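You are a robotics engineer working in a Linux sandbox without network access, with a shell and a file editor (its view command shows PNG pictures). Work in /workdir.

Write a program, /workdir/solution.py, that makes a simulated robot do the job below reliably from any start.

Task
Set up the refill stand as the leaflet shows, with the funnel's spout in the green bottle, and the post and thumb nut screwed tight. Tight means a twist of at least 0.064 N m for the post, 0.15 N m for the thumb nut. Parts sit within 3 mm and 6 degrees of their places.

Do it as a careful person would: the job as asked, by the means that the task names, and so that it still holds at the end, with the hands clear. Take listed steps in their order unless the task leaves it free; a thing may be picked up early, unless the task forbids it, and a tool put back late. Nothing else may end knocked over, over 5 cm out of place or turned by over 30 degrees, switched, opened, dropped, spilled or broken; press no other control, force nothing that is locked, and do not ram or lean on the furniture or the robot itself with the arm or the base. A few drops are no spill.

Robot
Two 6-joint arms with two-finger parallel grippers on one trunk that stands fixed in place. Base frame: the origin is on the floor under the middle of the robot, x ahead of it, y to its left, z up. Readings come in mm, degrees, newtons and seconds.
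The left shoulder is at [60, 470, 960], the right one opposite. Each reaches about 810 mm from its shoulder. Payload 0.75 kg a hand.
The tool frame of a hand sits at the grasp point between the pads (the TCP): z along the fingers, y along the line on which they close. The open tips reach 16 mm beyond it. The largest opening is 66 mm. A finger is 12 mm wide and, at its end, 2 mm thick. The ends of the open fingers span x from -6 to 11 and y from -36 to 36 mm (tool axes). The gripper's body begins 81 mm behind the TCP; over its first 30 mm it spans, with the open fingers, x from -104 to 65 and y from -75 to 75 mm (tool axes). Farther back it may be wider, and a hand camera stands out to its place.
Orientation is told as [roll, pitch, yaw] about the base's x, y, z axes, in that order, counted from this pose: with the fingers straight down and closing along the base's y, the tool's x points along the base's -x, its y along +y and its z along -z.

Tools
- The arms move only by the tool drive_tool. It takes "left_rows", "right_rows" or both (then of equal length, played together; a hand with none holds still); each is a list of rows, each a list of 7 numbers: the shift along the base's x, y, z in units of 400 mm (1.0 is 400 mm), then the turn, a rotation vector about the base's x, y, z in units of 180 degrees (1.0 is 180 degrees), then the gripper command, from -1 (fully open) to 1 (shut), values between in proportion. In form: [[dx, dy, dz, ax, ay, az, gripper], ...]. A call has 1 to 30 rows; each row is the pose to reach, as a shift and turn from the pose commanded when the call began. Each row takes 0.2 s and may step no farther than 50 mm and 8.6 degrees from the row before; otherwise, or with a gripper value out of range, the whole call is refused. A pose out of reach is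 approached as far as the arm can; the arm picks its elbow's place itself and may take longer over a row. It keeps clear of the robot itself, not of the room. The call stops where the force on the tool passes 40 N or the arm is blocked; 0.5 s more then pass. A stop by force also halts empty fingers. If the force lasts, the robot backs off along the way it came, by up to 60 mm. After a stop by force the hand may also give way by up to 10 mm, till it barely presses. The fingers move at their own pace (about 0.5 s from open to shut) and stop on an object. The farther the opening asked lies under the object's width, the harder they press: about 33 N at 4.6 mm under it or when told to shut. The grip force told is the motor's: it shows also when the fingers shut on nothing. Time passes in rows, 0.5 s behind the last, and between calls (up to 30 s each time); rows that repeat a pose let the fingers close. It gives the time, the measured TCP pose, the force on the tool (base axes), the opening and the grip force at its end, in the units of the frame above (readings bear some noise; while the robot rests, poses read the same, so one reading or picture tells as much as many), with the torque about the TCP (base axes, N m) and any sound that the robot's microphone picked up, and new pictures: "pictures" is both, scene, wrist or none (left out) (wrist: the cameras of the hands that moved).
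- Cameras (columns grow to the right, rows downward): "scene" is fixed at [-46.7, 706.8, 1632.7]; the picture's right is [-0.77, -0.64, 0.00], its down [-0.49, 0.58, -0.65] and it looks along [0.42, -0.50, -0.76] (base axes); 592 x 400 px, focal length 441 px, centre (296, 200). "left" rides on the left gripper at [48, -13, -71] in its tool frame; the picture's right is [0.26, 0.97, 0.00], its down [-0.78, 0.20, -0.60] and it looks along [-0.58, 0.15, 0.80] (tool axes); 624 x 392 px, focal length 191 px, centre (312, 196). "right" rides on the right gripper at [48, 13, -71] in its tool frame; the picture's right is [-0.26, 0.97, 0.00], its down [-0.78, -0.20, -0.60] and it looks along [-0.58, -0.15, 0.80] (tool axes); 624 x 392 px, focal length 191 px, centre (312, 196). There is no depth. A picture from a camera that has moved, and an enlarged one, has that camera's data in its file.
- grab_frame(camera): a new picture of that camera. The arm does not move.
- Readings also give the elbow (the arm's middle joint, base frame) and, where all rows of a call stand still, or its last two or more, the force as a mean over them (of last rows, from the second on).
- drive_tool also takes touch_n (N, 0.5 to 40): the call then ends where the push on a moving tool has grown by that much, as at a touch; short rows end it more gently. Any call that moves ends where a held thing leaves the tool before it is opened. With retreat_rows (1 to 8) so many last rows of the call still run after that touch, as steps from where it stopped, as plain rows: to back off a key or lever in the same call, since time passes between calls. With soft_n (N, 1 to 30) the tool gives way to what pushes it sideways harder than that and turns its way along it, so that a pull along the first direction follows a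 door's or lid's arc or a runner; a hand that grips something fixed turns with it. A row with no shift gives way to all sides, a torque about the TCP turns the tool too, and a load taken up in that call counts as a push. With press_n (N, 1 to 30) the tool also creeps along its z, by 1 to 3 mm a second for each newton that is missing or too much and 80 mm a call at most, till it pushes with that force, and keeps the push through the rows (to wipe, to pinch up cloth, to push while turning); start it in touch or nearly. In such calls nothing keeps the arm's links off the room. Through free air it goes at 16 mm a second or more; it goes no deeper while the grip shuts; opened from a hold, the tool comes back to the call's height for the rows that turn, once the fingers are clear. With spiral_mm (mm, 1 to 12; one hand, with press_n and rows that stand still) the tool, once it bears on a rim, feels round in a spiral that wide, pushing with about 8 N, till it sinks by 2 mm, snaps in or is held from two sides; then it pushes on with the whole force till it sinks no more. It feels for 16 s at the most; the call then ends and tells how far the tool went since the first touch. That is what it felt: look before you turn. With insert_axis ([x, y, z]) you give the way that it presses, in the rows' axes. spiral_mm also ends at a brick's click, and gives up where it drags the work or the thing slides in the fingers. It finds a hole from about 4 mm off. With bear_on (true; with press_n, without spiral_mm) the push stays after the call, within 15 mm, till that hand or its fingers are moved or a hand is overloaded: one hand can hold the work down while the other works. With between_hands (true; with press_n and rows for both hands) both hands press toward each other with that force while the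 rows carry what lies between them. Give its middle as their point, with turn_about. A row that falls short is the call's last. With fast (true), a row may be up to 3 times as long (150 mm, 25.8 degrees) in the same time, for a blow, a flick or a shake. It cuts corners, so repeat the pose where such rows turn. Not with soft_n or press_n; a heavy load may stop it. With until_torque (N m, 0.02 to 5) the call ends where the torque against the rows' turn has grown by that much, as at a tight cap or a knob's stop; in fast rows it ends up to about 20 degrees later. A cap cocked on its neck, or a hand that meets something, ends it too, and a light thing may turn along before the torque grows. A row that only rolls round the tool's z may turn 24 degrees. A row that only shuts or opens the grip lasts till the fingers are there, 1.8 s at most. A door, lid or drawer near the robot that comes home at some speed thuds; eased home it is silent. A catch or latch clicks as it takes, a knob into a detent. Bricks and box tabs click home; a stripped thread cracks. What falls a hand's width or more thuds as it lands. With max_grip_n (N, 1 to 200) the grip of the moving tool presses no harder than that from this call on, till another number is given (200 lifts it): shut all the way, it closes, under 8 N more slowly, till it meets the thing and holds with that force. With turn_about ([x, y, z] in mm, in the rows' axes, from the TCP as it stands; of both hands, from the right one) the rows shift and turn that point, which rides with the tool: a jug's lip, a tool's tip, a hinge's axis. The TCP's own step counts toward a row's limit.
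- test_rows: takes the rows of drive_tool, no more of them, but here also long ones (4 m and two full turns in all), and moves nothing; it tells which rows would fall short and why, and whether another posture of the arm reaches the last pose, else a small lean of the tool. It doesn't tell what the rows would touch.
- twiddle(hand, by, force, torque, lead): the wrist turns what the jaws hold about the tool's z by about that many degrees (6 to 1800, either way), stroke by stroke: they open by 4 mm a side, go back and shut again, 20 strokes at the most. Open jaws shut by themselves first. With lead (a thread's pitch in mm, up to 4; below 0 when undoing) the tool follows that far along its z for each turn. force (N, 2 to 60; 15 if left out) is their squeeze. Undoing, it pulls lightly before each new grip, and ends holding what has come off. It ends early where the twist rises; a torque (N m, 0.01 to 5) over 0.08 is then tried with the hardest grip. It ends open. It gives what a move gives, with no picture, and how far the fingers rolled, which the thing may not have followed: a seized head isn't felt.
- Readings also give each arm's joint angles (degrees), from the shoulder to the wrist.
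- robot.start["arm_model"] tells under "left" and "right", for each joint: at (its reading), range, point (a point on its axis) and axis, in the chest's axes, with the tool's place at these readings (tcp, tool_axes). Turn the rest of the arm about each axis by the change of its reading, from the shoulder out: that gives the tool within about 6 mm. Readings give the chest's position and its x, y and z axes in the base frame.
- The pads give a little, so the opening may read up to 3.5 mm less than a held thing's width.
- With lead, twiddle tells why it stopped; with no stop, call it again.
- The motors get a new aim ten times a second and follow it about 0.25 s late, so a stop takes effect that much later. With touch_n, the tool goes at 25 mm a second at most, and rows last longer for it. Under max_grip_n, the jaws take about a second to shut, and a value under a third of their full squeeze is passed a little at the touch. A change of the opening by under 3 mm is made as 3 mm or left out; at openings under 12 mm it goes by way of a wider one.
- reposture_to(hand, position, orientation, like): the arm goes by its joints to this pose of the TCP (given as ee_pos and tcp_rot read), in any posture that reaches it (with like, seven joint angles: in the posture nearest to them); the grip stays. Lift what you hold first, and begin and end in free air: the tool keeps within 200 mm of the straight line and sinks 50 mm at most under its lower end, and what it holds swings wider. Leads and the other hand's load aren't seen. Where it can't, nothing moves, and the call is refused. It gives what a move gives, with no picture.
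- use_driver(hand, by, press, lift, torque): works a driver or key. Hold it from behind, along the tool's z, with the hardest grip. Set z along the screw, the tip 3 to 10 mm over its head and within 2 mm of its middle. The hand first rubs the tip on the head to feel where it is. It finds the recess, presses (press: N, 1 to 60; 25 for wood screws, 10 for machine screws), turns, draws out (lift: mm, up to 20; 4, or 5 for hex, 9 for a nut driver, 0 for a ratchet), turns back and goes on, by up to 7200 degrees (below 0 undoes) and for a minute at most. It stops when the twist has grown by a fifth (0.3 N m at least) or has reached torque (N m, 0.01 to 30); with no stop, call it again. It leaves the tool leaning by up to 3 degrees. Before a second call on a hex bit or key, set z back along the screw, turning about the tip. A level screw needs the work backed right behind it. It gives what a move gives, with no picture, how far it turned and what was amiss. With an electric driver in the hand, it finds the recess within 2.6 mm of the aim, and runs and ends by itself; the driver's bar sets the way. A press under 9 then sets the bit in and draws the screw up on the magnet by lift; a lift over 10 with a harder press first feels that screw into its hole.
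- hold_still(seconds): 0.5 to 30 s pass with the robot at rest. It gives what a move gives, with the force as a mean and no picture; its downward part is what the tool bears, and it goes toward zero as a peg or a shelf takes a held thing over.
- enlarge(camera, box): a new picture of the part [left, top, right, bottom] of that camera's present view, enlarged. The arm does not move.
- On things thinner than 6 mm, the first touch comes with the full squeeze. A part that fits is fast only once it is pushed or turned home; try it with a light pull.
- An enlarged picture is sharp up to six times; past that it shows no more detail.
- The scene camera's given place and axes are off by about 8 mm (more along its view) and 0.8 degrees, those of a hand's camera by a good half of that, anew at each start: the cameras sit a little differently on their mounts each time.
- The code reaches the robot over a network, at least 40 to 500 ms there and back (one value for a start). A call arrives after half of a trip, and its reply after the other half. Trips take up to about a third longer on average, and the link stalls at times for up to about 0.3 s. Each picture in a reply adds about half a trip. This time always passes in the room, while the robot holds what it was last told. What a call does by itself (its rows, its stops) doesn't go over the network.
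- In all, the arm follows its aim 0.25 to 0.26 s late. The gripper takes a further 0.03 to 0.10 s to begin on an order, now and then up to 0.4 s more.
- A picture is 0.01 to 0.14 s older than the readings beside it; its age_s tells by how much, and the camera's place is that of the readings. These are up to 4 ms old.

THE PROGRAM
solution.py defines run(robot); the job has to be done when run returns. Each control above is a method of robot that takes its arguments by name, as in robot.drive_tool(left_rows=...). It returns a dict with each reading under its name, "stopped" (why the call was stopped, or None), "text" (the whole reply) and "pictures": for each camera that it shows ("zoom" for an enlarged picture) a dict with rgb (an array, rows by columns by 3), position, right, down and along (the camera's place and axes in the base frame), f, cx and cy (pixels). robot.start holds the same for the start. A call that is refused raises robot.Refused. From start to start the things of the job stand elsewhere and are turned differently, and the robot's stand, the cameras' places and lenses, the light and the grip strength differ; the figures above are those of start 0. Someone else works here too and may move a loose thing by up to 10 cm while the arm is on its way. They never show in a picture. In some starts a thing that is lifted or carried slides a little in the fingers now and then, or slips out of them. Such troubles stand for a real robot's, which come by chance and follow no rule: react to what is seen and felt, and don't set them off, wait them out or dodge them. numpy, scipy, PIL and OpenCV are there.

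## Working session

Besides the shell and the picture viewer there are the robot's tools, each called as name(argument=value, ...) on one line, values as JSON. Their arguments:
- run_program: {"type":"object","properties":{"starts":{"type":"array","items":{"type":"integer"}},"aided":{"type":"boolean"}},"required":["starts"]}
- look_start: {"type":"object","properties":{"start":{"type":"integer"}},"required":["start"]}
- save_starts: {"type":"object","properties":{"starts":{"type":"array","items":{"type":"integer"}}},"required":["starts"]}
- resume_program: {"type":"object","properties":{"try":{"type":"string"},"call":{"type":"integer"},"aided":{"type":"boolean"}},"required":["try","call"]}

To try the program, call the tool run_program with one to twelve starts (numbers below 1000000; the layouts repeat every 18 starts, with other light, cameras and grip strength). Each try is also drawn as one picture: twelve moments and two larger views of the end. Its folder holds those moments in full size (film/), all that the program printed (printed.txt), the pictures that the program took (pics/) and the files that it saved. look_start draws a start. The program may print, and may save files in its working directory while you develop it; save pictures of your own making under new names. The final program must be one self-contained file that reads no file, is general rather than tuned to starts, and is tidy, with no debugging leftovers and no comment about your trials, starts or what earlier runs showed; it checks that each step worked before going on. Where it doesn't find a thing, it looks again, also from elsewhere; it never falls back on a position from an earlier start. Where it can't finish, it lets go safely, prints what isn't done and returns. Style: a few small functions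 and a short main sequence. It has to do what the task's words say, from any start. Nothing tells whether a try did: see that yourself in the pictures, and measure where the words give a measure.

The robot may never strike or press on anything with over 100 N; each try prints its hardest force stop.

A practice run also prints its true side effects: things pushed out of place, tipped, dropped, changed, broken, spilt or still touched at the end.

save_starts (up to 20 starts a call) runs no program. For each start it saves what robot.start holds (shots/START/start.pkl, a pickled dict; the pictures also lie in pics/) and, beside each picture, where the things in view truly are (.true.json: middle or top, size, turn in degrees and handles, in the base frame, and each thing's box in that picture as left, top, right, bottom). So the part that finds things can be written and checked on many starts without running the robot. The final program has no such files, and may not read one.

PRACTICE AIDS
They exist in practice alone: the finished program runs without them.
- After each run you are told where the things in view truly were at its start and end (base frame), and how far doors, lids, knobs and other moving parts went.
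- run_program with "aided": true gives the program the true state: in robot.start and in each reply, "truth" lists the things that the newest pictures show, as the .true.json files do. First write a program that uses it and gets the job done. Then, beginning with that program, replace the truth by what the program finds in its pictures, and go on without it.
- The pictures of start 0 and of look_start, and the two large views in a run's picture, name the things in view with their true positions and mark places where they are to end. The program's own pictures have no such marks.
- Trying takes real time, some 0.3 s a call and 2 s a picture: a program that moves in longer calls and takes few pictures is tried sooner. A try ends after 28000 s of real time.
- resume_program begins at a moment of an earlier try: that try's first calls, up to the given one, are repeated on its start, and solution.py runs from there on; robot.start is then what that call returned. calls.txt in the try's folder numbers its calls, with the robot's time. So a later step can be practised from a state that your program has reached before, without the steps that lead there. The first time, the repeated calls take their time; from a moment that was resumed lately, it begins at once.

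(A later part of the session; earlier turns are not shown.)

View /workdir/v/a.png

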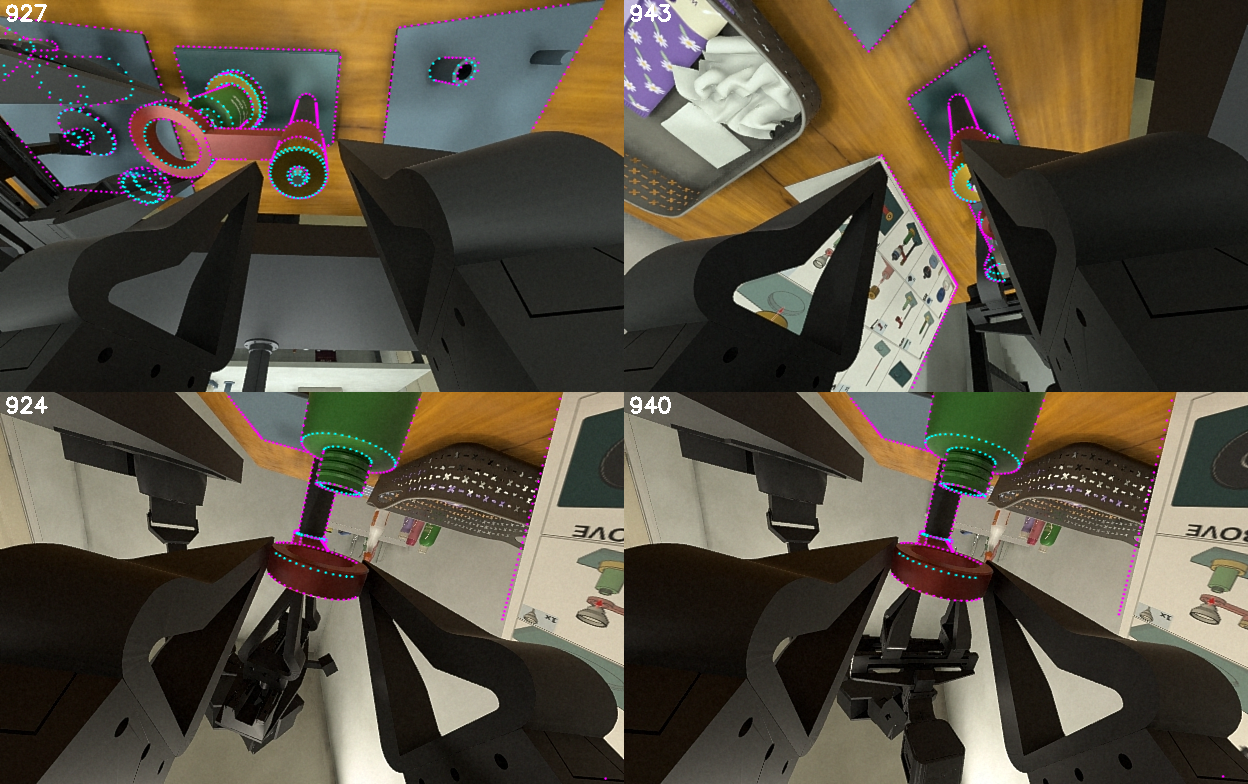

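```bash
cd /workdir; wc -l src/*.py; ls runs | tail -5
```

```text
  156 src/a_kin.py
   70 src/b_shapes.py
  181 src/c_vision.py
  197 src/d_belief.py
  204 src/e_arm.py
  208 src/f_find.py
  252 src/g_plan.py
   93 src/g_push.py
  524 src/h_job.py
 1885 total
027_start45
027_start50
027_start52
027_start53
027_start67
```

```bash
cd /workdir; cat src/e_arm.py
```

```text
# ---------------------------------------------------------------- moving an arm

FRICTION = np.array([.15, .6, .42, .22, .2, .05])
GENTLE, HARD = 20, 200


def read_pose(reply, side):
    return pose(reply[side + '_ee_pos'], Rot.from_euler('xyz', reply[side + '_tcp_rot'], degrees=True).as_matrix() @ DOWN)


def steps(A, B, mm, deg):
    """The poses of a straight move from A to B."""
    d = between(A, B)
    n = int(max(norm(d[:3]) / mm, norm(d[3:]) / deg)) + 1
    return [nudge(A, d * (i + 1) / n) for i in range(n)]


class Arm:
    """An arm that is told true poses. Each joint's aim leads it by its droop and by its friction band."""

    def __init__(self, robot, belief, side):
        self.robot, self.belief, self.side = robot, belief, side
        self.grip, self.held, self.width, self.source, self.calibrated = -1., None, 0, None, False
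        self.droop, self.slack = np.zeros(6), np.zeros(6)
        self.resume(robot.start)
        shot = robot.start['pictures'][side]
        U, _, V = np.linalg.svd(np.column_stack([shot['right'], shot['down'], shot['along']]))
        belief.mount[side] = inv(read_pose(robot.start, side)) @ pose(shot['position'], U @ V)

    @property
    def tool(self):
        return self.belief[self.side]

    def take(self, reply):
        self.q = self.belief.motors[self.side] = inverse(self.side, read_pose(reply, self.side))
        self.gap, self.reply = reply[self.side + '_finger_gap'], reply

    def resume(self, reply):
        """Carries on after a call that leaves the commanded pose unknown, by commanding anew where the arm is."""
        self.take(reply)
        self.sent, self.slack = forward(self.side, self.q + self.droop), np.zeros(6)
        angles = Rot.from_matrix(self.sent[:3, :3] @ DOWN).as_euler('xyz', degrees=True)
        try:
            self.take(self.robot.reposture_to(hand=self.side, position=self.sent[:3, 3].tolist(),
                                              orientation=angles.tolist(), like=reply[self.side + '_joint angles']))
        except self.robot.Refused as refusal:
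            note('REFUSED', refusal)
            self.sent, self.droop = forward(self.side, self.q), np.zeros(6)

    def must(self, done):
        if not done:
            raise Trouble('the %s arm was stopped' % self.side)

    def pause(self):
        self.take(self.robot.hold_still(seconds=0.5))

    def send(self, poses, **options):
        """Commands these poses; false if the arm was stopped on the way."""
        while poses:
            rows = [[*between(self.sent, T) / np.repeat([400, 180], 3), self.grip] for T in poses[:30]]
            try:
                reply = self.robot.drive_tool(**{self.side + '_rows': rows}, **options)
            except self.robot.Refused as refusal:
                raise Trouble('a move was refused: %s' % refusal)
            self.take(reply)
            self.sent, poses = poses[:30][-1], poses[30:]
            if reply['stopped']:
                self.resume(reply)
                return False
        return True

    def play(self, path, free=True, share=1., give=0):
        """Runs through these motor angles, leading them by what a load makes them give. Free air teaches the droop."""
        start, last, slack, poses = self.q, self.q, self.slack, [self.sent]
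        for q in path:
            slack, last = np.clip(slack + (q - last) / 0.05, -1, 1), q
            lead = give + self.droop + FRICTION * (self.slack + share * (slack - self.slack))
            poses += steps(poses[-1], forward(self.side, q + lead), 49, 8.4)
        done = self.send(poses[1:] + poses[-1:])
        if done and free:
            lead = inverse(self.side, self.sent) - self.q
            self.slack = np.where(np.abs(self.q - start) > 0.3, slack, np.clip((lead - self.droop) / FRICTION, -1, 1))
            self.droop = lead - FRICTION * self.slack
        elif done:
            self.slack = slack
        return done

    def ease(self):
        """Stops pressing."""
        self.play([self.q], free=False)

    def line(self, T, mm=20, **options):
        return self.play([self.belief.motors_for(self.side, P) for P in steps(self.tool, T, mm, 6)], **options)

    def settle(self, point, target, within=0.6, tries=8):
        """Brings a point of the tool's frame onto a target by the three large joints, which move most finely."""
        weight = np.array([1, 1, 0.4])
        for _ in range(tries):
            miss = (target - apply(self.tool, point)) * weight
            if norm(miss) < within:
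                break
            J = carry(jacobian(self.side, self.q)[0], self.tool[:3, :3] @ point)[:3, :3] * weight[:, None]
            change = 0.8 * np.linalg.solve(J.T @ J + 0.5 * np.eye(3), J.T @ miss)
            self.must(self.play([self.q + np.r_[change, 0, 0, 0]], share=0.6))
        return norm((target - apply(self.tool, point)) * weight)

    def reach(self, T, within):
        """Goes straight to T and insists on getting there."""
        droop = self.droop
        self.must(self.line(T, mm=10))
        if norm(T[:3, 3] - self.tool[:3, 3]) > 12 or self.settle(np.zeros(3), T[:3, 3], within, 4) > 3.5:
            self.droop = droop
            note('short by', between(self.tool, T))
            raise Trouble('something is in the way of the %s hand' % self.side)

    def shove(self, start, direction, length):
        """Pushes along a line from the pose start, step by step; gives how far the tool got."""
        gone, force, against = 0, 0, np.zeros(3)
        while gone < length - 3 and force < 24:
            (bend, soft), goal = bending(self.side, self.q, direction), min(gone + 10, length + 2)
            moved = self.line(shift(start, goal * direction + against), mm=5, free=False, give=force * bend)
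            way = self.tool[:3, 3] - start[:3, 3]
            note('shove', way @ direction, force, soft, way - way @ direction * direction, self.reply[self.side + '_force'])
            if not moved or way @ direction > goal + 12:
                break
            gone = way @ direction
            force += (goal - gone) * max(1 / soft, 0.25 * (force < 7))
            against -= (way - gone * direction) * [0.5, 0.5, 1.1]
        self.line(shift(self.tool, 2 * UP - 6 * direction), mm=6, free=False)
        return gone

    def fingers(self, gap, **options):
        grip, self.grip = self.grip, float(np.clip(1 - gap / 33, -1, 1))
        if grip != self.grip or options:
            self.send([self.sent], **options)

    def squeeze(self, force):
        """Shuts the fingers; gives the width of what they hold."""
        self.fingers(0, max_grip_n=force)
        self.pause()
        return self.gap

    def holds(self):
        return -4.5 < self.gap - self.width < 2.5

    def let_go(self, gap=None):
        """Opens the fingers and draws them back."""
        self.fingers(gap or opening(self.width))
        self.held = None
        self.line(backed(self.tool, 50), mm=12)

    def roll(self, to, move=np.zeros(3), **options):
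        """Turns the last joint to this angle, while the tool shifts by move; false if it was stopped."""
        by = to - inverse(self.side, self.sent)[5]
        shares = np.linspace(0, 1, int(abs(by) / 23) + 2)[1:]
        return self.send([shift(self.sent @ pose(R=rz(by * s)), s * move) for s in shares], **options)

    def tighten(self, twist, enough):
        """Turns on in small steps; true if the twist is reached, or if the fingers keep slipping at enough."""
        felt = []
        while len(felt) < 9 and max(felt, default=0) < twist:
            self.roll(inverse(self.side, self.sent)[5] + 7)
            self.pause()
            felt.append(self.reply[self.side + '_moment'][2])
        note('twist', np.array(felt))
        return max(felt) >= twist or np.median(felt[2:]) >= enough

    def travel(self, T, extra=()):
        if all(board in self.belief for board in BOARDS):
            return self.must(self.play(plan_way(self, T, extra)))
        if self.tool[2, 3] < 1000:
            self.must(self.line(shift(self.tool, (1040 - self.tool[2, 3]) * UP), mm=40))
        self.must(self.play(joint_steps(self.q, self.belief.motors_for(self.side, T))))

    def shots(self, *spots):
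        """A wide picture and one enlarged on each spot, a (place, radius)."""
        self.pause()
        wide = Picture(self.robot.grab_frame(camera=self.side)['pictures'][self.side], self.side, self.q)
        pics, camera = [wide], self.belief.camera(wide)[0]
        for place, radius in spots:
            local = apply(inv(camera), place)
            half = np.clip(wide.f * radius / max(local[2], 1), 33, 130) * wide.size / wide.size[1]
            centre = np.clip(wide.pixels(local), half, wide.size - half)
            corners = [int(v) for v in np.r_[centre - half, centre + half]]
            pics.append(Picture(self.robot.enlarge(camera=self.side, box=corners)['pictures']['zoom'], self.side, self.q))
        return pics

    def pictures(self, *spots):
        return [pic.mask_fingers(self.belief.mount[self.side], self.gap) for pic in self.shots(*spots)]

    def look(self, *spots):
        """Updates the belief from new pictures; gives how well each thing in view looks as it should."""
        self.pics = self.pictures(*spots)
        self.belief.age(self.side)
        return observe(self.belief, self.pics, [n for n in self.belief.anchor if n != 'leaflet'])

    def calibrate(self):
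        """Finds, once, how the camera sits on the hand."""
        if not self.calibrated:
            pics = self.shots((self.tool[:3, 3], 45))
            self.belief.mount[self.side], found = find_mount(pics, self.gap, self.belief.mount[self.side])
            self.calibrated = found > 0.7
```

```bash
cd /workdir; cat src/h_job.py
```

```text
# ---------------------------------------------------------------- the job

class Seat(collections.namedtuple('Seat', 'mate local drop')):
    """A place on another thing, and how far a part sinks into it from the first touch."""

    def pose(self, belief):
        return belief[self.mate] @ self.local

    def raised(self, height):
        return Seat(self.mate, shift(self.local, height * UP), self.drop - height)


SEATS = {name: Seat(mate, pose([x, 0, z]), drop) for name, mate, x, z, drop in [
    ('post', 'foot', STUD, 16, 14), ('sleeve', 'foot', STUD, 16, 166), ('cup', 'foot', RECESS, 10.5, 6),
    ('bottle', 'cup', 0, 4, 20), ('ring arm', 'foot', STUD, 134, 48), ('thumb nut', 'foot', STUD, 164, 18),
    ('funnel', 'ring arm', RECESS - STUD, -39.7, 50), ('strainer', 'funnel', 0, 73.7, 10),
    ('lid', 'strainer', 0, 13.6, 7)]}
HOLDERS = {'post': Seat('post board', pose([-45, 65, BOARD]), 45), 'funnel': Seat('funnel board', pose([55, 60, 14]), 48)}
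# For each threaded part: the length of its thread, the twist in N m that it is given, and the least if the fingers slip.
THREADS = {'post': (4, 0.15, 0.075), 'thumb nut': (7, 0.26, 0.18)}
STEPS = [('survey', 'table'), ('position', 'foot'),
         *((verb, name) for name in SEATS for verb in ('mount', 'screw')[:1 + (name in THREADS)]), ('inspect', 'stand')]
OWN = {'right': ['post board', 'foot', 'post', 'sleeve', 'ring arm', 'thumb nut'],
       'left': ['funnel board', 'leaflet', 'cup', 'bottle', 'strainer', 'funnel', 'lid']}
VIEWS = {'right': [(260, -300, 0, 0), (330, -310, 0, 12), (290, -130, 20, 8), (250, -400, -15, 5), (420, -200, 10, 28)],
         'left': [(260, 200, 0, 0), (330, 210, 0, 12), (290, 70, -20, 8), (250, 300, 15, 5), (420, 130, -10, 28)]}


def parking(side):
    return pose([240, 0.95 * SHOULDER[side][1], 1070], aim(0))


def overview(side):
    return [pose([x, y, 1040], aim(azimuth, tilt)) for x, y, azimuth, tilt in VIEWS[side]]


def alike(name, A, B):
    """Whether two poses of a thing are about the same."""
    return cKDTree(apply(A, SKIN[name])).query(apply(B, SKIN[name]))[0].max() < 8


def first_seat(name):
    """Where a part is set: a threaded one on the start of its thread."""
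    return SEATS[name].raised(THREADS.get(name, [0])[0])


class Job:
    def __init__(self, robot):
        self.belief, self.done = Belief(), set()
        self.arms = {side: Arm(robot, self.belief, side) for side in SIDES}

    def todo(self):
        return [step for step in STEPS if step not in self.done]

    def holder(self):
        return next((arm for arm in self.arms.values() if arm.held), None)

    def away(self):
        """The arms that are not parked."""
        return [arm for arm in self.arms.values() if norm(arm.tool[:3, 3] - parking(arm.side)[:3, 3]) > 60]

    def use(self, side):
        """Gives an arm, with the other one out of its way."""
        for arm in self.away():
            if arm.side != side:
                arm.travel(parking(arm.side))
        return self.arms.get(side)

    # ---- looking

    def views(self, side, poses):
        arm, pics = self.use(side), []
        arm.fingers(66)
        for T in poses:
            arm.travel(T)
            arm.calibrate()
            pics += arm.pictures()
        return pics

    def survey(self, _):
        belief, pics = self.belief, {}
        belief.anchor.clear()
        for side in SIDES:
            pics[side], board = self.views(side, overview(side)), OWN[side][0]
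            if not (find(belief, pics[side][:2], board) or find(belief, pics[side], board)):
                raise Trouble('the %s is not found' % board)
            observe(belief, pics[side][2:], [board])
        if find(belief, pics['right'], 'foot'):
            tie(belief, pics['left'], 'foot')
        for side in SIDES:
            observe(belief, pics[side], list(belief.anchor))
        unsure = [name for side in SIDES for name in OWN[side]
                  if name not in belief and find(belief, pics[side], name, self.hints(name)) < SURE - 0.03]
        for name in filter(SEATS.__contains__, unsure):
            with contextlib.suppress(Trouble):
                self.review(name)

    def hints(self, name):
        """The seats in which a part may be sitting."""
        due = name in SEATS and (('mount', name) in self.done or self.todo()[0][1] == name)
        return [seat.pose(self.belief) for seat in (HOLDERS.get(name), due and first_seat(name))
                if seat and seat.mate in self.belief]

    def captive(self, name):
        """Whether a part is threaded on the stand or has another one on top of it."""
        if name in OWN['right']:
            return ('screw' if name in THREADS else 'mount', name) in self.done
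        return any(seat.mate == name and ('mount', part) in self.done for part, seat in SEATS.items())

    def play(self, name):
        """How far a thing may have strayed, along and about its parent's axes."""
        if self.belief.anchor[name][0] in SIDES:
            return [5, 1, 5, 2, 9, 2]
        return [.5, .5, 2, 1, 1, 12] if self.captive(name) else [7, 7, 2, 2, 2, 5] if name in SEATS else [7, 7, 0, 0, 0, 5]

    def refind(self, pics, name, surely_gone):
        """Finds a thing anew, and reopens the step that its new place undoes."""
        belief = self.belief
        before, was = belief.state(), [belief[name]] if name in belief else []
        if self.captive(name):
            if name == 'ring arm':
                swung = rank(clues(belief, pics, name), [was[0] @ pose(R=rz(a)) for a in range(0, 360, 4)], 0)[0][1]
                belief.move(name, swung)
            score, state = search(belief, pics, name, self.play(name))
            belief.restore(state if score > SURE else before)
        elif find(belief, pics, name, was + self.hints(name), fallen=True) < SURE and not surely_gone:
            belief.restore(before)
        elif not (was and name in belief and alike(name, was[0], belief[name])):
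            self.done.discard(('mount', name))
            if name == 'foot' and ('screw', 'thumb nut') not in self.done:
                self.done.discard(('position', 'foot'))
        elif ('mount', name) in self.done:
            belief.restore(before)

    def review(self, name):
        """Looks round where a thing was, then from afar, and finds anew whatever is not where it was."""
        belief, busy = self.belief, self.holder()
        place = middle(belief, name if name in belief else OWN['right' if name in OWN['right'] else 'left'][0])
        sides = sorted((s for s in SIDES if not self.arms[s].held), key=lambda s: norm(place - SHOULDER[s]))
        for side, poses in [(sides[0], plan_views(belief, sides[0], place))] + [(s, overview(s)) for s in sides]:
            pics = self.views(side, poses)
            belief.age(side)
            for n in filter(belief.__contains__, (*BOARDS, 'foot')):
                belief.loosen(n, [1.5, 1.5, 0, 0, 0, 1])
            for group in ('foot', *BOARDS), reversed(SEATS):
                scores = observe(belief, pics, [n for n in belief.anchor if n != 'leaflet'])
                note('review', name, scores)
                for n in group:
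                    score = likeness(belief, scores, n, n != name)
                    if score < (SURE + 0.06 if n == name else LIKE) and n != (busy and busy.held):
                        self.refind(pics, n, n == name and score < LIKE and n not in BOARDS)
            if name in belief and 'foot' in belief:
                return
        raise Trouble('the %s is not found' % name, name)

    def inspect(self, _):
        self.review('lid')
        if len(self.todo()) > 1:
            raise Trouble('the %s is out of its seat' % self.todo()[0][1])

    def see(self, arm, name, place=None):
        """Looks, and insists that the thing and the foot are about where they are believed to be."""
        belief = self.belief
        if arm.held:
            belief.loosen(arm.held, [1, .3, 1, .5, 2, .5])
        size = 8 + norm(np.ptp(SKIN[name], axis=0)) / 2.4
        scores = arm.look((middle(belief, name), size) if place is None else (place, 45))
        for n in {name: 0, 'foot': 0} if place is not None else [name]:
            score = likeness(belief, scores, n, n == 'foot')
            if score < SURE:
                again, state = search(belief, arm.pics, n, self.play(n))
                note('again', n, again)
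                if again > max(SURE, score + 0.06):
                    belief.restore(state)
                elif score < LIKE and not (n == arm.held and arm.holds()):
                    raise Trouble('the %s is not where it was' % n, n)

    def offset(self, name, seat):
        """A part's pose in the frame of a seat."""
        return inv(seat.pose(self.belief)) @ self.belief[name]

    def sits(self, name, seat):
        T = self.offset(name, seat)
        note('sits', name, T[:3, 3], angle(T[:3, 2], UP), bearing(T[:, 0]))
        beside, above, lean = (5, 4.5, 10) if name in OWN['right'] else (3, 3, 5)
        swung = name == 'ring arm' and abs(self.ring_miss()) > 35
        return norm(T[:2, 3]) < beside and -25 < T[2, 3] < above and angle(T[:3, 2], UP) < lean and not swung

    # ---- the foot

    def push(self, flank, length):
        """Pushes the foot with the shut fingers; false if no hand can get there."""
        belief, (place, direction) = self.belief, FLANKS[flank]
        plan = plan_push(belief, place, direction, length)
        if not plan:
            return False
        arm, start = self.use(plan.side), plan.grasp
        arm.fingers(0)
        arm.travel(shift(belief['foot'] @ start, 45 * UP))
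        for height in (20, 0):
            self.see(arm, 'foot')
            arm.reach(shift(belief['foot'] @ start, height * UP), 2)
        foot = belief['foot']
        gone = arm.shove(foot @ start, foot[:3, :3] @ direction, STANDOFF + length) - STANDOFF
        arm.line(shift(arm.tool, 55 * UP), mm=15)
        belief.move('foot', foot @ pushed(place, direction, max(gone, 0)))
        note('pushed', flank, length, gone, belief['foot'][:3, 3], bearing(belief['foot'][:, 0]))
        belief.loosen('foot', [6, 6, .1, .1, .1, 5])
        self.see(arm, 'foot')
        note('   seen', belief['foot'][:3, 3], bearing(belief['foot'][:, 0]))
        return gone > 0.4 * length

    def position(self, _):
        """Frees the foot of parts that touch it, and brings it to where both hands can work on it."""
        belief, barred = self.belief, []
        for name in loose_parts(belief):
            if foot_gaps(belief['foot'], shadow(belief, [name])).min() < 8:
                self.set_aside(name)
        for _ in range(30):
            series = push_series(belief, barred)
            if not series:
                break
            barred = [] if self.push(*series[0]) else barred + [series[0][0]]
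        note('awkward', awkwardness(belief['foot']))

    # ---- moving parts

    def approach(self, arm, name, grasp, width, extra=()):
        """Brings the open fingers round a thing, looking twice on the way."""
        arm.fingers(opening(width))
        arm.travel(backed(self.belief[name] @ grasp, 50), extra)
        for back in (22, 0):
            self.see(arm, name)
            arm.reach(backed(self.belief[name] @ grasp, back), 1.2)

    def grasp(self, arm, name, plan):
        self.approach(arm, name, plan.grasp, plan.width)
        T, arm.width = self.belief[name], plan.width
        arm.squeeze(HARD if name in OWN['right'] else GENTLE)
        if not arm.holds():
            raise Trouble('the %s is not gripped' % name, name)
        off = (inv(arm.tool) @ T @ plan.grasp)[1, 3]
        self.belief.put(name, shift(T, -off * arm.tool[:3, 1]), [2, 1, 1.5, 2, 3, 2], arm.side)
        arm.held, arm.source = name, arm.tool

    def lift(self, arm):
        arm.must(arm.line(shift(arm.tool, rise(self.belief, arm.held, self.belief[arm.held]) * UP), mm=9))

    def pick(self, name, plan):
        """Gives the arm of the plan with the part in its hand, lifted clear or taken over from the other hand."""
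        note('plan', name, plan[:2], angle(plan.grasp[:3, 2], -UP), plan.width, plan.giver and 'relay')
        if plan.giver:
            giver, arm = self.pick(name, plan.giver), self.arms[plan.side]
            giver.travel(plan.meeting)
            self.see(giver, name)
            self.grasp(arm, name, plan)
            giver.let_go()
            giver.travel(parking(giver.side), [apply(self.belief[name], SKIN[name])])
        else:
            arm = self.use(plan.side)
            self.grasp(arm, name, plan)
            self.lift(arm)
        self.see(arm, name)
        note('in hand', (inv(arm.tool) @ self.belief[name])[:3, 3], (inv(arm.tool) @ self.belief[name])[:3, 2], arm.gap)
        return arm

    def over(self, arm, seat, height):
        """The tool's pose that has the held part upright at this height over a seat."""
        T = self.offset(arm.held, seat)
        R = np.eye(3) if arm.held == 'ring arm' else swing(T[:3, 2], UP) @ T[:3, :3]
        return seat.pose(self.belief) @ pose(height * UP, R) @ inv(self.belief[arm.held]) @ arm.tool

    def lower(self, arm, seat):
        """Lowers the held part with a light push; where it catches, the push grows and leans toward the seat's axis."""
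        at, catches, against = self.offset(arm.held, seat)[:3, 3], 0, np.zeros(3)
        while at[2] > 1.5 * (catches > 0) and catches < 4:
            goal = against + max(at[2] - 7 - 1.5 * catches, -5) * UP
            arm.must(arm.line(shift(arm.tool, seat.pose(self.belief)[:3, :3] @ (goal - at)), mm=4, free=False))
            before, at = at, self.offset(arm.held, seat)[:3, 3]
            catches = (catches + 1) * (before[2] - at[2] < 1.5)
            against = np.clip(against - at * [1, 1, 0], -4, 4) * (catches > 0)
            note('down', at, arm.reply[arm.side + '_force'], catches)

    def insert(self, arm, seat):
        """Lines the held part up over a seat and lowers it; where it stops short, lifts it a little and tries anew."""
        belief, name, tool = self.belief, arm.held, plan_place(arm, seat)

        def height():
            return self.offset(name, seat)[2, 3]

        def look():
            self.see(arm, name, apply(seat.pose(belief), seat.drop * UP))

        if tool is None:
            raise Trouble('the %s cannot be set down as it is held' % name)
        arm.travel(seat.raised(seat.drop + 22).pose(belief) @ tool)
        look()
        for _ in range(6):
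            free = height() > seat.drop - 7
            arm.must(arm.line(self.over(arm, seat, (seat.drop if free else height()) + 7), mm=6, free=free))
            look()
            if free:
                arm.settle((inv(arm.tool) @ belief[name])[:3, 3], apply(seat.pose(belief), (seat.drop + 2.5) * UP))
            note('lined up', int(free) * 1., self.offset(name, seat)[:3, 3], angle(self.offset(name, seat)[:3, 2], UP))
            self.lower(arm, seat)
            belief.loosen(name, np.ones(6))
            belief.loosen('foot', [.7, .7, 0, 0, 0, .5])
            look()
            note('seen', self.offset(name, seat)[:3, 3], angle(self.offset(name, seat)[:3, 2], UP))
            if height() < max(2.5, min(5, seat.drop / 3)):
                return
        raise Trouble('the %s does not go in' % name)

    def release(self, arm, parent=None):
        name, T = arm.held, self.belief[arm.held]
        self.belief.put(name, T, [1.5, 1.5, 2, 1.5, 1.5, 2], parent)
        arm.ease()
        arm.let_go()
        self.see(arm, name)

    def spots(self, name):
        """Free seats on the table and the boards, the handiest first."""
        belief, out = self.belief, [HOLDERS[name]] if name in HOLDERS else []
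        places = grid((max(240, shadow(belief, BOARDS)[:, 0].min()), 480), (-350, 350), 15)
        rim = places[:, None] + [rz(a)[:, 0] * (np.abs(SKIN[name][:, 0]).max() + 10) for a in range(0, 360, 30)]
        places[:, 2] = floor_at(belief, places)
        tubes = [seat.pose(belief)[:3, 3] for seat in HOLDERS.values()]
        others = np.vstack([shadow(belief, [n for n in belief.anchor if n not in (name, *BOARDS)]), *tubes])
        room = cKDTree(others[:, :2]).query(places[:, :2])[0] - np.abs(SKIN[name][:, 0]).max()
        score = np.minimum(room, 70) - norm(places - belief[name][:3, 3], axis=1) / 12
        score[(np.ptp(floor_at(belief, rim), axis=1) > 0) | (room < 15)] = -np.inf
        while len(out) < 6 and score.max() > -np.inf and name not in HOLDERS:
            place = places[score.argmax()]
            out += [Seat('post board', inv(belief['post board']) @ pose(place, rz(yaw)), 3)
                    for yaw in range(0, 360, 90 if name == 'ring arm' else 360)]
            score[norm(places - place, axis=1) < 60] = -np.inf
        return out

    def set_aside(self, name, planners=(plan_move, plan_relay), then=None):
        """Stands a part upright on a free spot, from which it can be brought to the seat then; false if it can't."""
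        belief = self.belief
        for planner, spot in itertools.product(planners, self.spots(name)):
            plan = planner(belief, name, belief[name], spot)
            note('aside', spot.pose(belief)[:3, 3], plan and plan[:2])
            if plan and (then is None or plan_move(belief, name, spot.pose(belief), then)):
                arm = self.pick(name, plan)
                self.insert(arm, spot)
                self.release(arm)
                return True
        return False

    def fetch(self, name, seat):
        """Gives an arm that holds the part so that it can go into the seat."""
        belief = self.belief
        for planner in plan_move, plan_relay:
            plan = planner(belief, name, belief[name], seat)
            if not plan and self.set_aside(name, [planner], seat):
                plan = plan_move(belief, name, belief[name], seat)
            if plan:
                return self.pick(name, plan)
        raise Trouble('no hand can bring the %s to its place' % name, name)

    def mount(self, name):
        seat = first_seat(name)
        if self.holder() or not self.sits(name, seat):
            arm = self.holder() or self.fetch(name, seat)
            self.insert(self.use(arm.side), seat)
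            self.release(arm, 'foot')
            if not self.sits(name, seat):
                raise Trouble('the %s does not sit right' % name, name)
        self.belief.put(name, self.belief[name], [.5, .5, .5, .5, .5, 1], 'foot')

    # ---- screwing

    def ring_miss(self):
        """The angle by which the ring arm points past the recess."""
        return bearing(self.offset('ring arm', SEATS['ring arm'])[:, 0])

    def centre_ring(self, helper):
        """Has the hand that holds the ring swing it over the recess."""
        belief, length = self.belief, RECESS - STUD
        for _ in range(15):
            belief.loosen('ring arm', [0, 0, .1, .5, .5, 1.5])
            self.see(helper, 'ring arm', apply(belief['ring arm'], [length, 0, -20]))
            T, before, miss = belief['ring arm'], helper.tool[:3, 3], self.ring_miss()
            note('ring miss', miss)
            if abs(miss) > 0.6:
                step = rz(-np.clip(miss, -8, 8))[:, 0] - [1, 0, 0]
                helper.settle(np.zeros(3), before + T[:3, :3] @ step * length, 0.6, 3)
                belief.move('ring arm', T @ pose(R=rz(np.degrees((helper.tool[:3, 3] - before) @ T[:3, 1] / length))))
            if abs(miss) < 4:
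                return

    def regrip(self, arm, name, roll, left, helper):
        """Opens, turns the wrist back, and grips again right on the axis, with left mm of thread to go."""
        belief, (height, width) = self.belief, GRIPS[name][0]
        arm.fingers(width + 14)
        arm.roll(roll)
        belief.loosen('foot', [2, 2, .05, .05, .05, 1.5])
        belief.loosen(name, [0, 0, 1 if helper else 0.2, 0, 0, 0])
        if helper:
            self.centre_ring(helper)
        self.see(arm, 'foot', apply(SEATS[name].pose(belief), height * UP))
        miss = arm.settle(8 * UP, apply(SEATS[name].pose(belief), (height + left + 0.5) * UP), 0.6, 4)
        note('regrip', miss, self.offset(name, SEATS[name])[:3, 3])
        if abs(arm.squeeze(HARD) - width + 1) > 2.5:
            raise Trouble('the %s is not gripped' % name, name)

    def wind(self, arm, name, left, helper):
        """Turns a part down the last mm of its thread, stroke by stroke; true once it is tight."""
        belief, seat, (length, twist, enough) = self.belief, SEATS[name], THREADS[name]
        home = seat.pose(belief)[:3, 3]
        for _ in range(length + 6):
            self.regrip(arm, name, -150, left, helper)
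            creep = (seat.pose(belief)[:3, 3] - home) * [1, 1, 0]
            free = arm.roll(150, -1.8 * UP - creep * min(0.6, 4 / (norm(creep) + 1e-6)), until_torque=0.4 * twist)
            note('stroke', free, arm.q[5], creep, arm.reply['right_moment'], arm.droop)
            sunk = min(left, (arm.q[5] + 150) / 290)
            belief.move(name, shift(belief[name], -sunk * UP))
            left = max(left - sunk, self.offset(name, seat)[2, 3] - 2)
            if not free or left == 0:
                self.regrip(arm, name, -30, left, helper)
                if arm.tighten(twist, enough):
                    return True
        return False

    def screw(self, name):
        belief, seat, length, width = self.belief, SEATS[name], THREADS[name][0], GRIPS[name][0][1]
        arm, helper = self.use('right'), self.arms['left'] if name != 'post' else None
        left = np.clip(self.offset(name, seat)[2, 3], 0, length) if helper else length
        belief.put(name, seat.raised(left).pose(belief), [.3, .3, 1, .5, .5, 1], 'foot')
        self.approach(arm, name, plan_twist(belief, arm.side, name), width)
        if helper:
            self.approach(helper, 'ring arm', plan_steady(belief, helper.side), 46, [apply(belief['post'], SWEEP)])
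            if abs(helper.squeeze(8) - 45) > 4:
                raise Trouble('the ring is not gripped', 'ring arm')
        tight = self.wind(arm, name, left, helper)
        arm.fingers(opening(width))
        belief.loosen('foot', [2, 2, .05, .05, .05, 1.5])
        if helper:
            helper.let_go(66)
            belief.loosen('ring arm', [0, 0, .1, .5, .5, 1.5])
            self.see(helper, 'ring arm')
            helper.travel(parking(helper.side), [apply(belief['post'], SWEEP)])
            note('ring miss', self.ring_miss())
        else:
            belief.put(name, seat.pose(belief), [.3, .3, .3, .3, .3, 1], 'foot')
        arm.line(backed(arm.tool, 50), mm=12)
        self.see(arm, 'foot')
        if not tight or not self.sits(name, seat):
            raise Trouble('the %s is not tight' % name)

    # ---- coping

    def free_hands(self):
        """Draws the hands back and lifts what they hold clear; gives the name of a part that has left the fingers."""
        belief, dropped = self.belief, None
        for arm in self.arms.values():
            arm.pause()
            if arm.held and not arm.holds():
                dropped, T = arm.held, belief[arm.held]
                belief.put(dropped, pose([T[0, 3], T[1, 3], TABLE + BOARD]), [2, 2, 2, 2, 2, 2])
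                arm.held = None
        for arm in self.away():
            if not arm.held:
                arm.let_go(min(66, max(arm.gap + 16, opening(arm.width))))
        if self.holder() and self.holder().tool[2, 3] < 1050:
            self.lift(self.holder())
        return dropped

    def unload(self):
        """Sets a held part down on a free spot, or else back where it was taken."""
        arm = self.holder() and self.use(self.holder().side)
        if arm:
            spot = next((spot for spot in self.spots(arm.held) if plan_place(arm, spot) is not None), None)
            if spot:
                self.insert(arm, spot)
            else:
                arm.travel(shift(arm.source, 65 * UP))
                arm.line(arm.source, mm=8, free=False)
            self.release(arm)

    def recover(self, lost, failures):
        """Gets the hands out of a trouble and looks again at the thing that it was about."""
        lost, arm = self.free_hands() or lost, self.holder()
        if arm and (failures > 1 or lost != arm.held):
            self.unload()
        if lost in SHAPES and not self.holder():
            self.review(lost)

    def work(self):
        """Takes the steps in their order. After a trouble it looks again and goes on with the first step not done."""
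        failures, lost = collections.Counter(), None
        while self.todo() and failures[self.todo()[0]] < 8:
            verb, name = step = self.todo()[0]
            try:
                if lost:
                    self.recover(lost, failures[step])
                    lost = None
                else:
                    note('STEP', *step)
                    getattr(self, verb)(name)
                    self.done.add(step)
            except Exception as trouble:
                print('Trying again: %s.' % trouble)
                note('TROUBLE', trouble, getattr(trouble, 'about', None) if isinstance(trouble, Trouble) else __import__('traceback').format_exc())
                lost = getattr(trouble, 'about', None) or lost or name
                failures[step] += 1

    def finish(self):
        """Empties and parks the hands."""
        for _ in range(3):
                if self.todo():
                    self.free_hands()
                    self.unload()
                return self.use(None)


def run(robot):
    job = Job(robot)
    job.work()
    job.finish()
    print('Not done: %s.' % ', '.join('%s the %s' % step for step in job.todo()) if job.todo() else 'The stand is set up.')
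```

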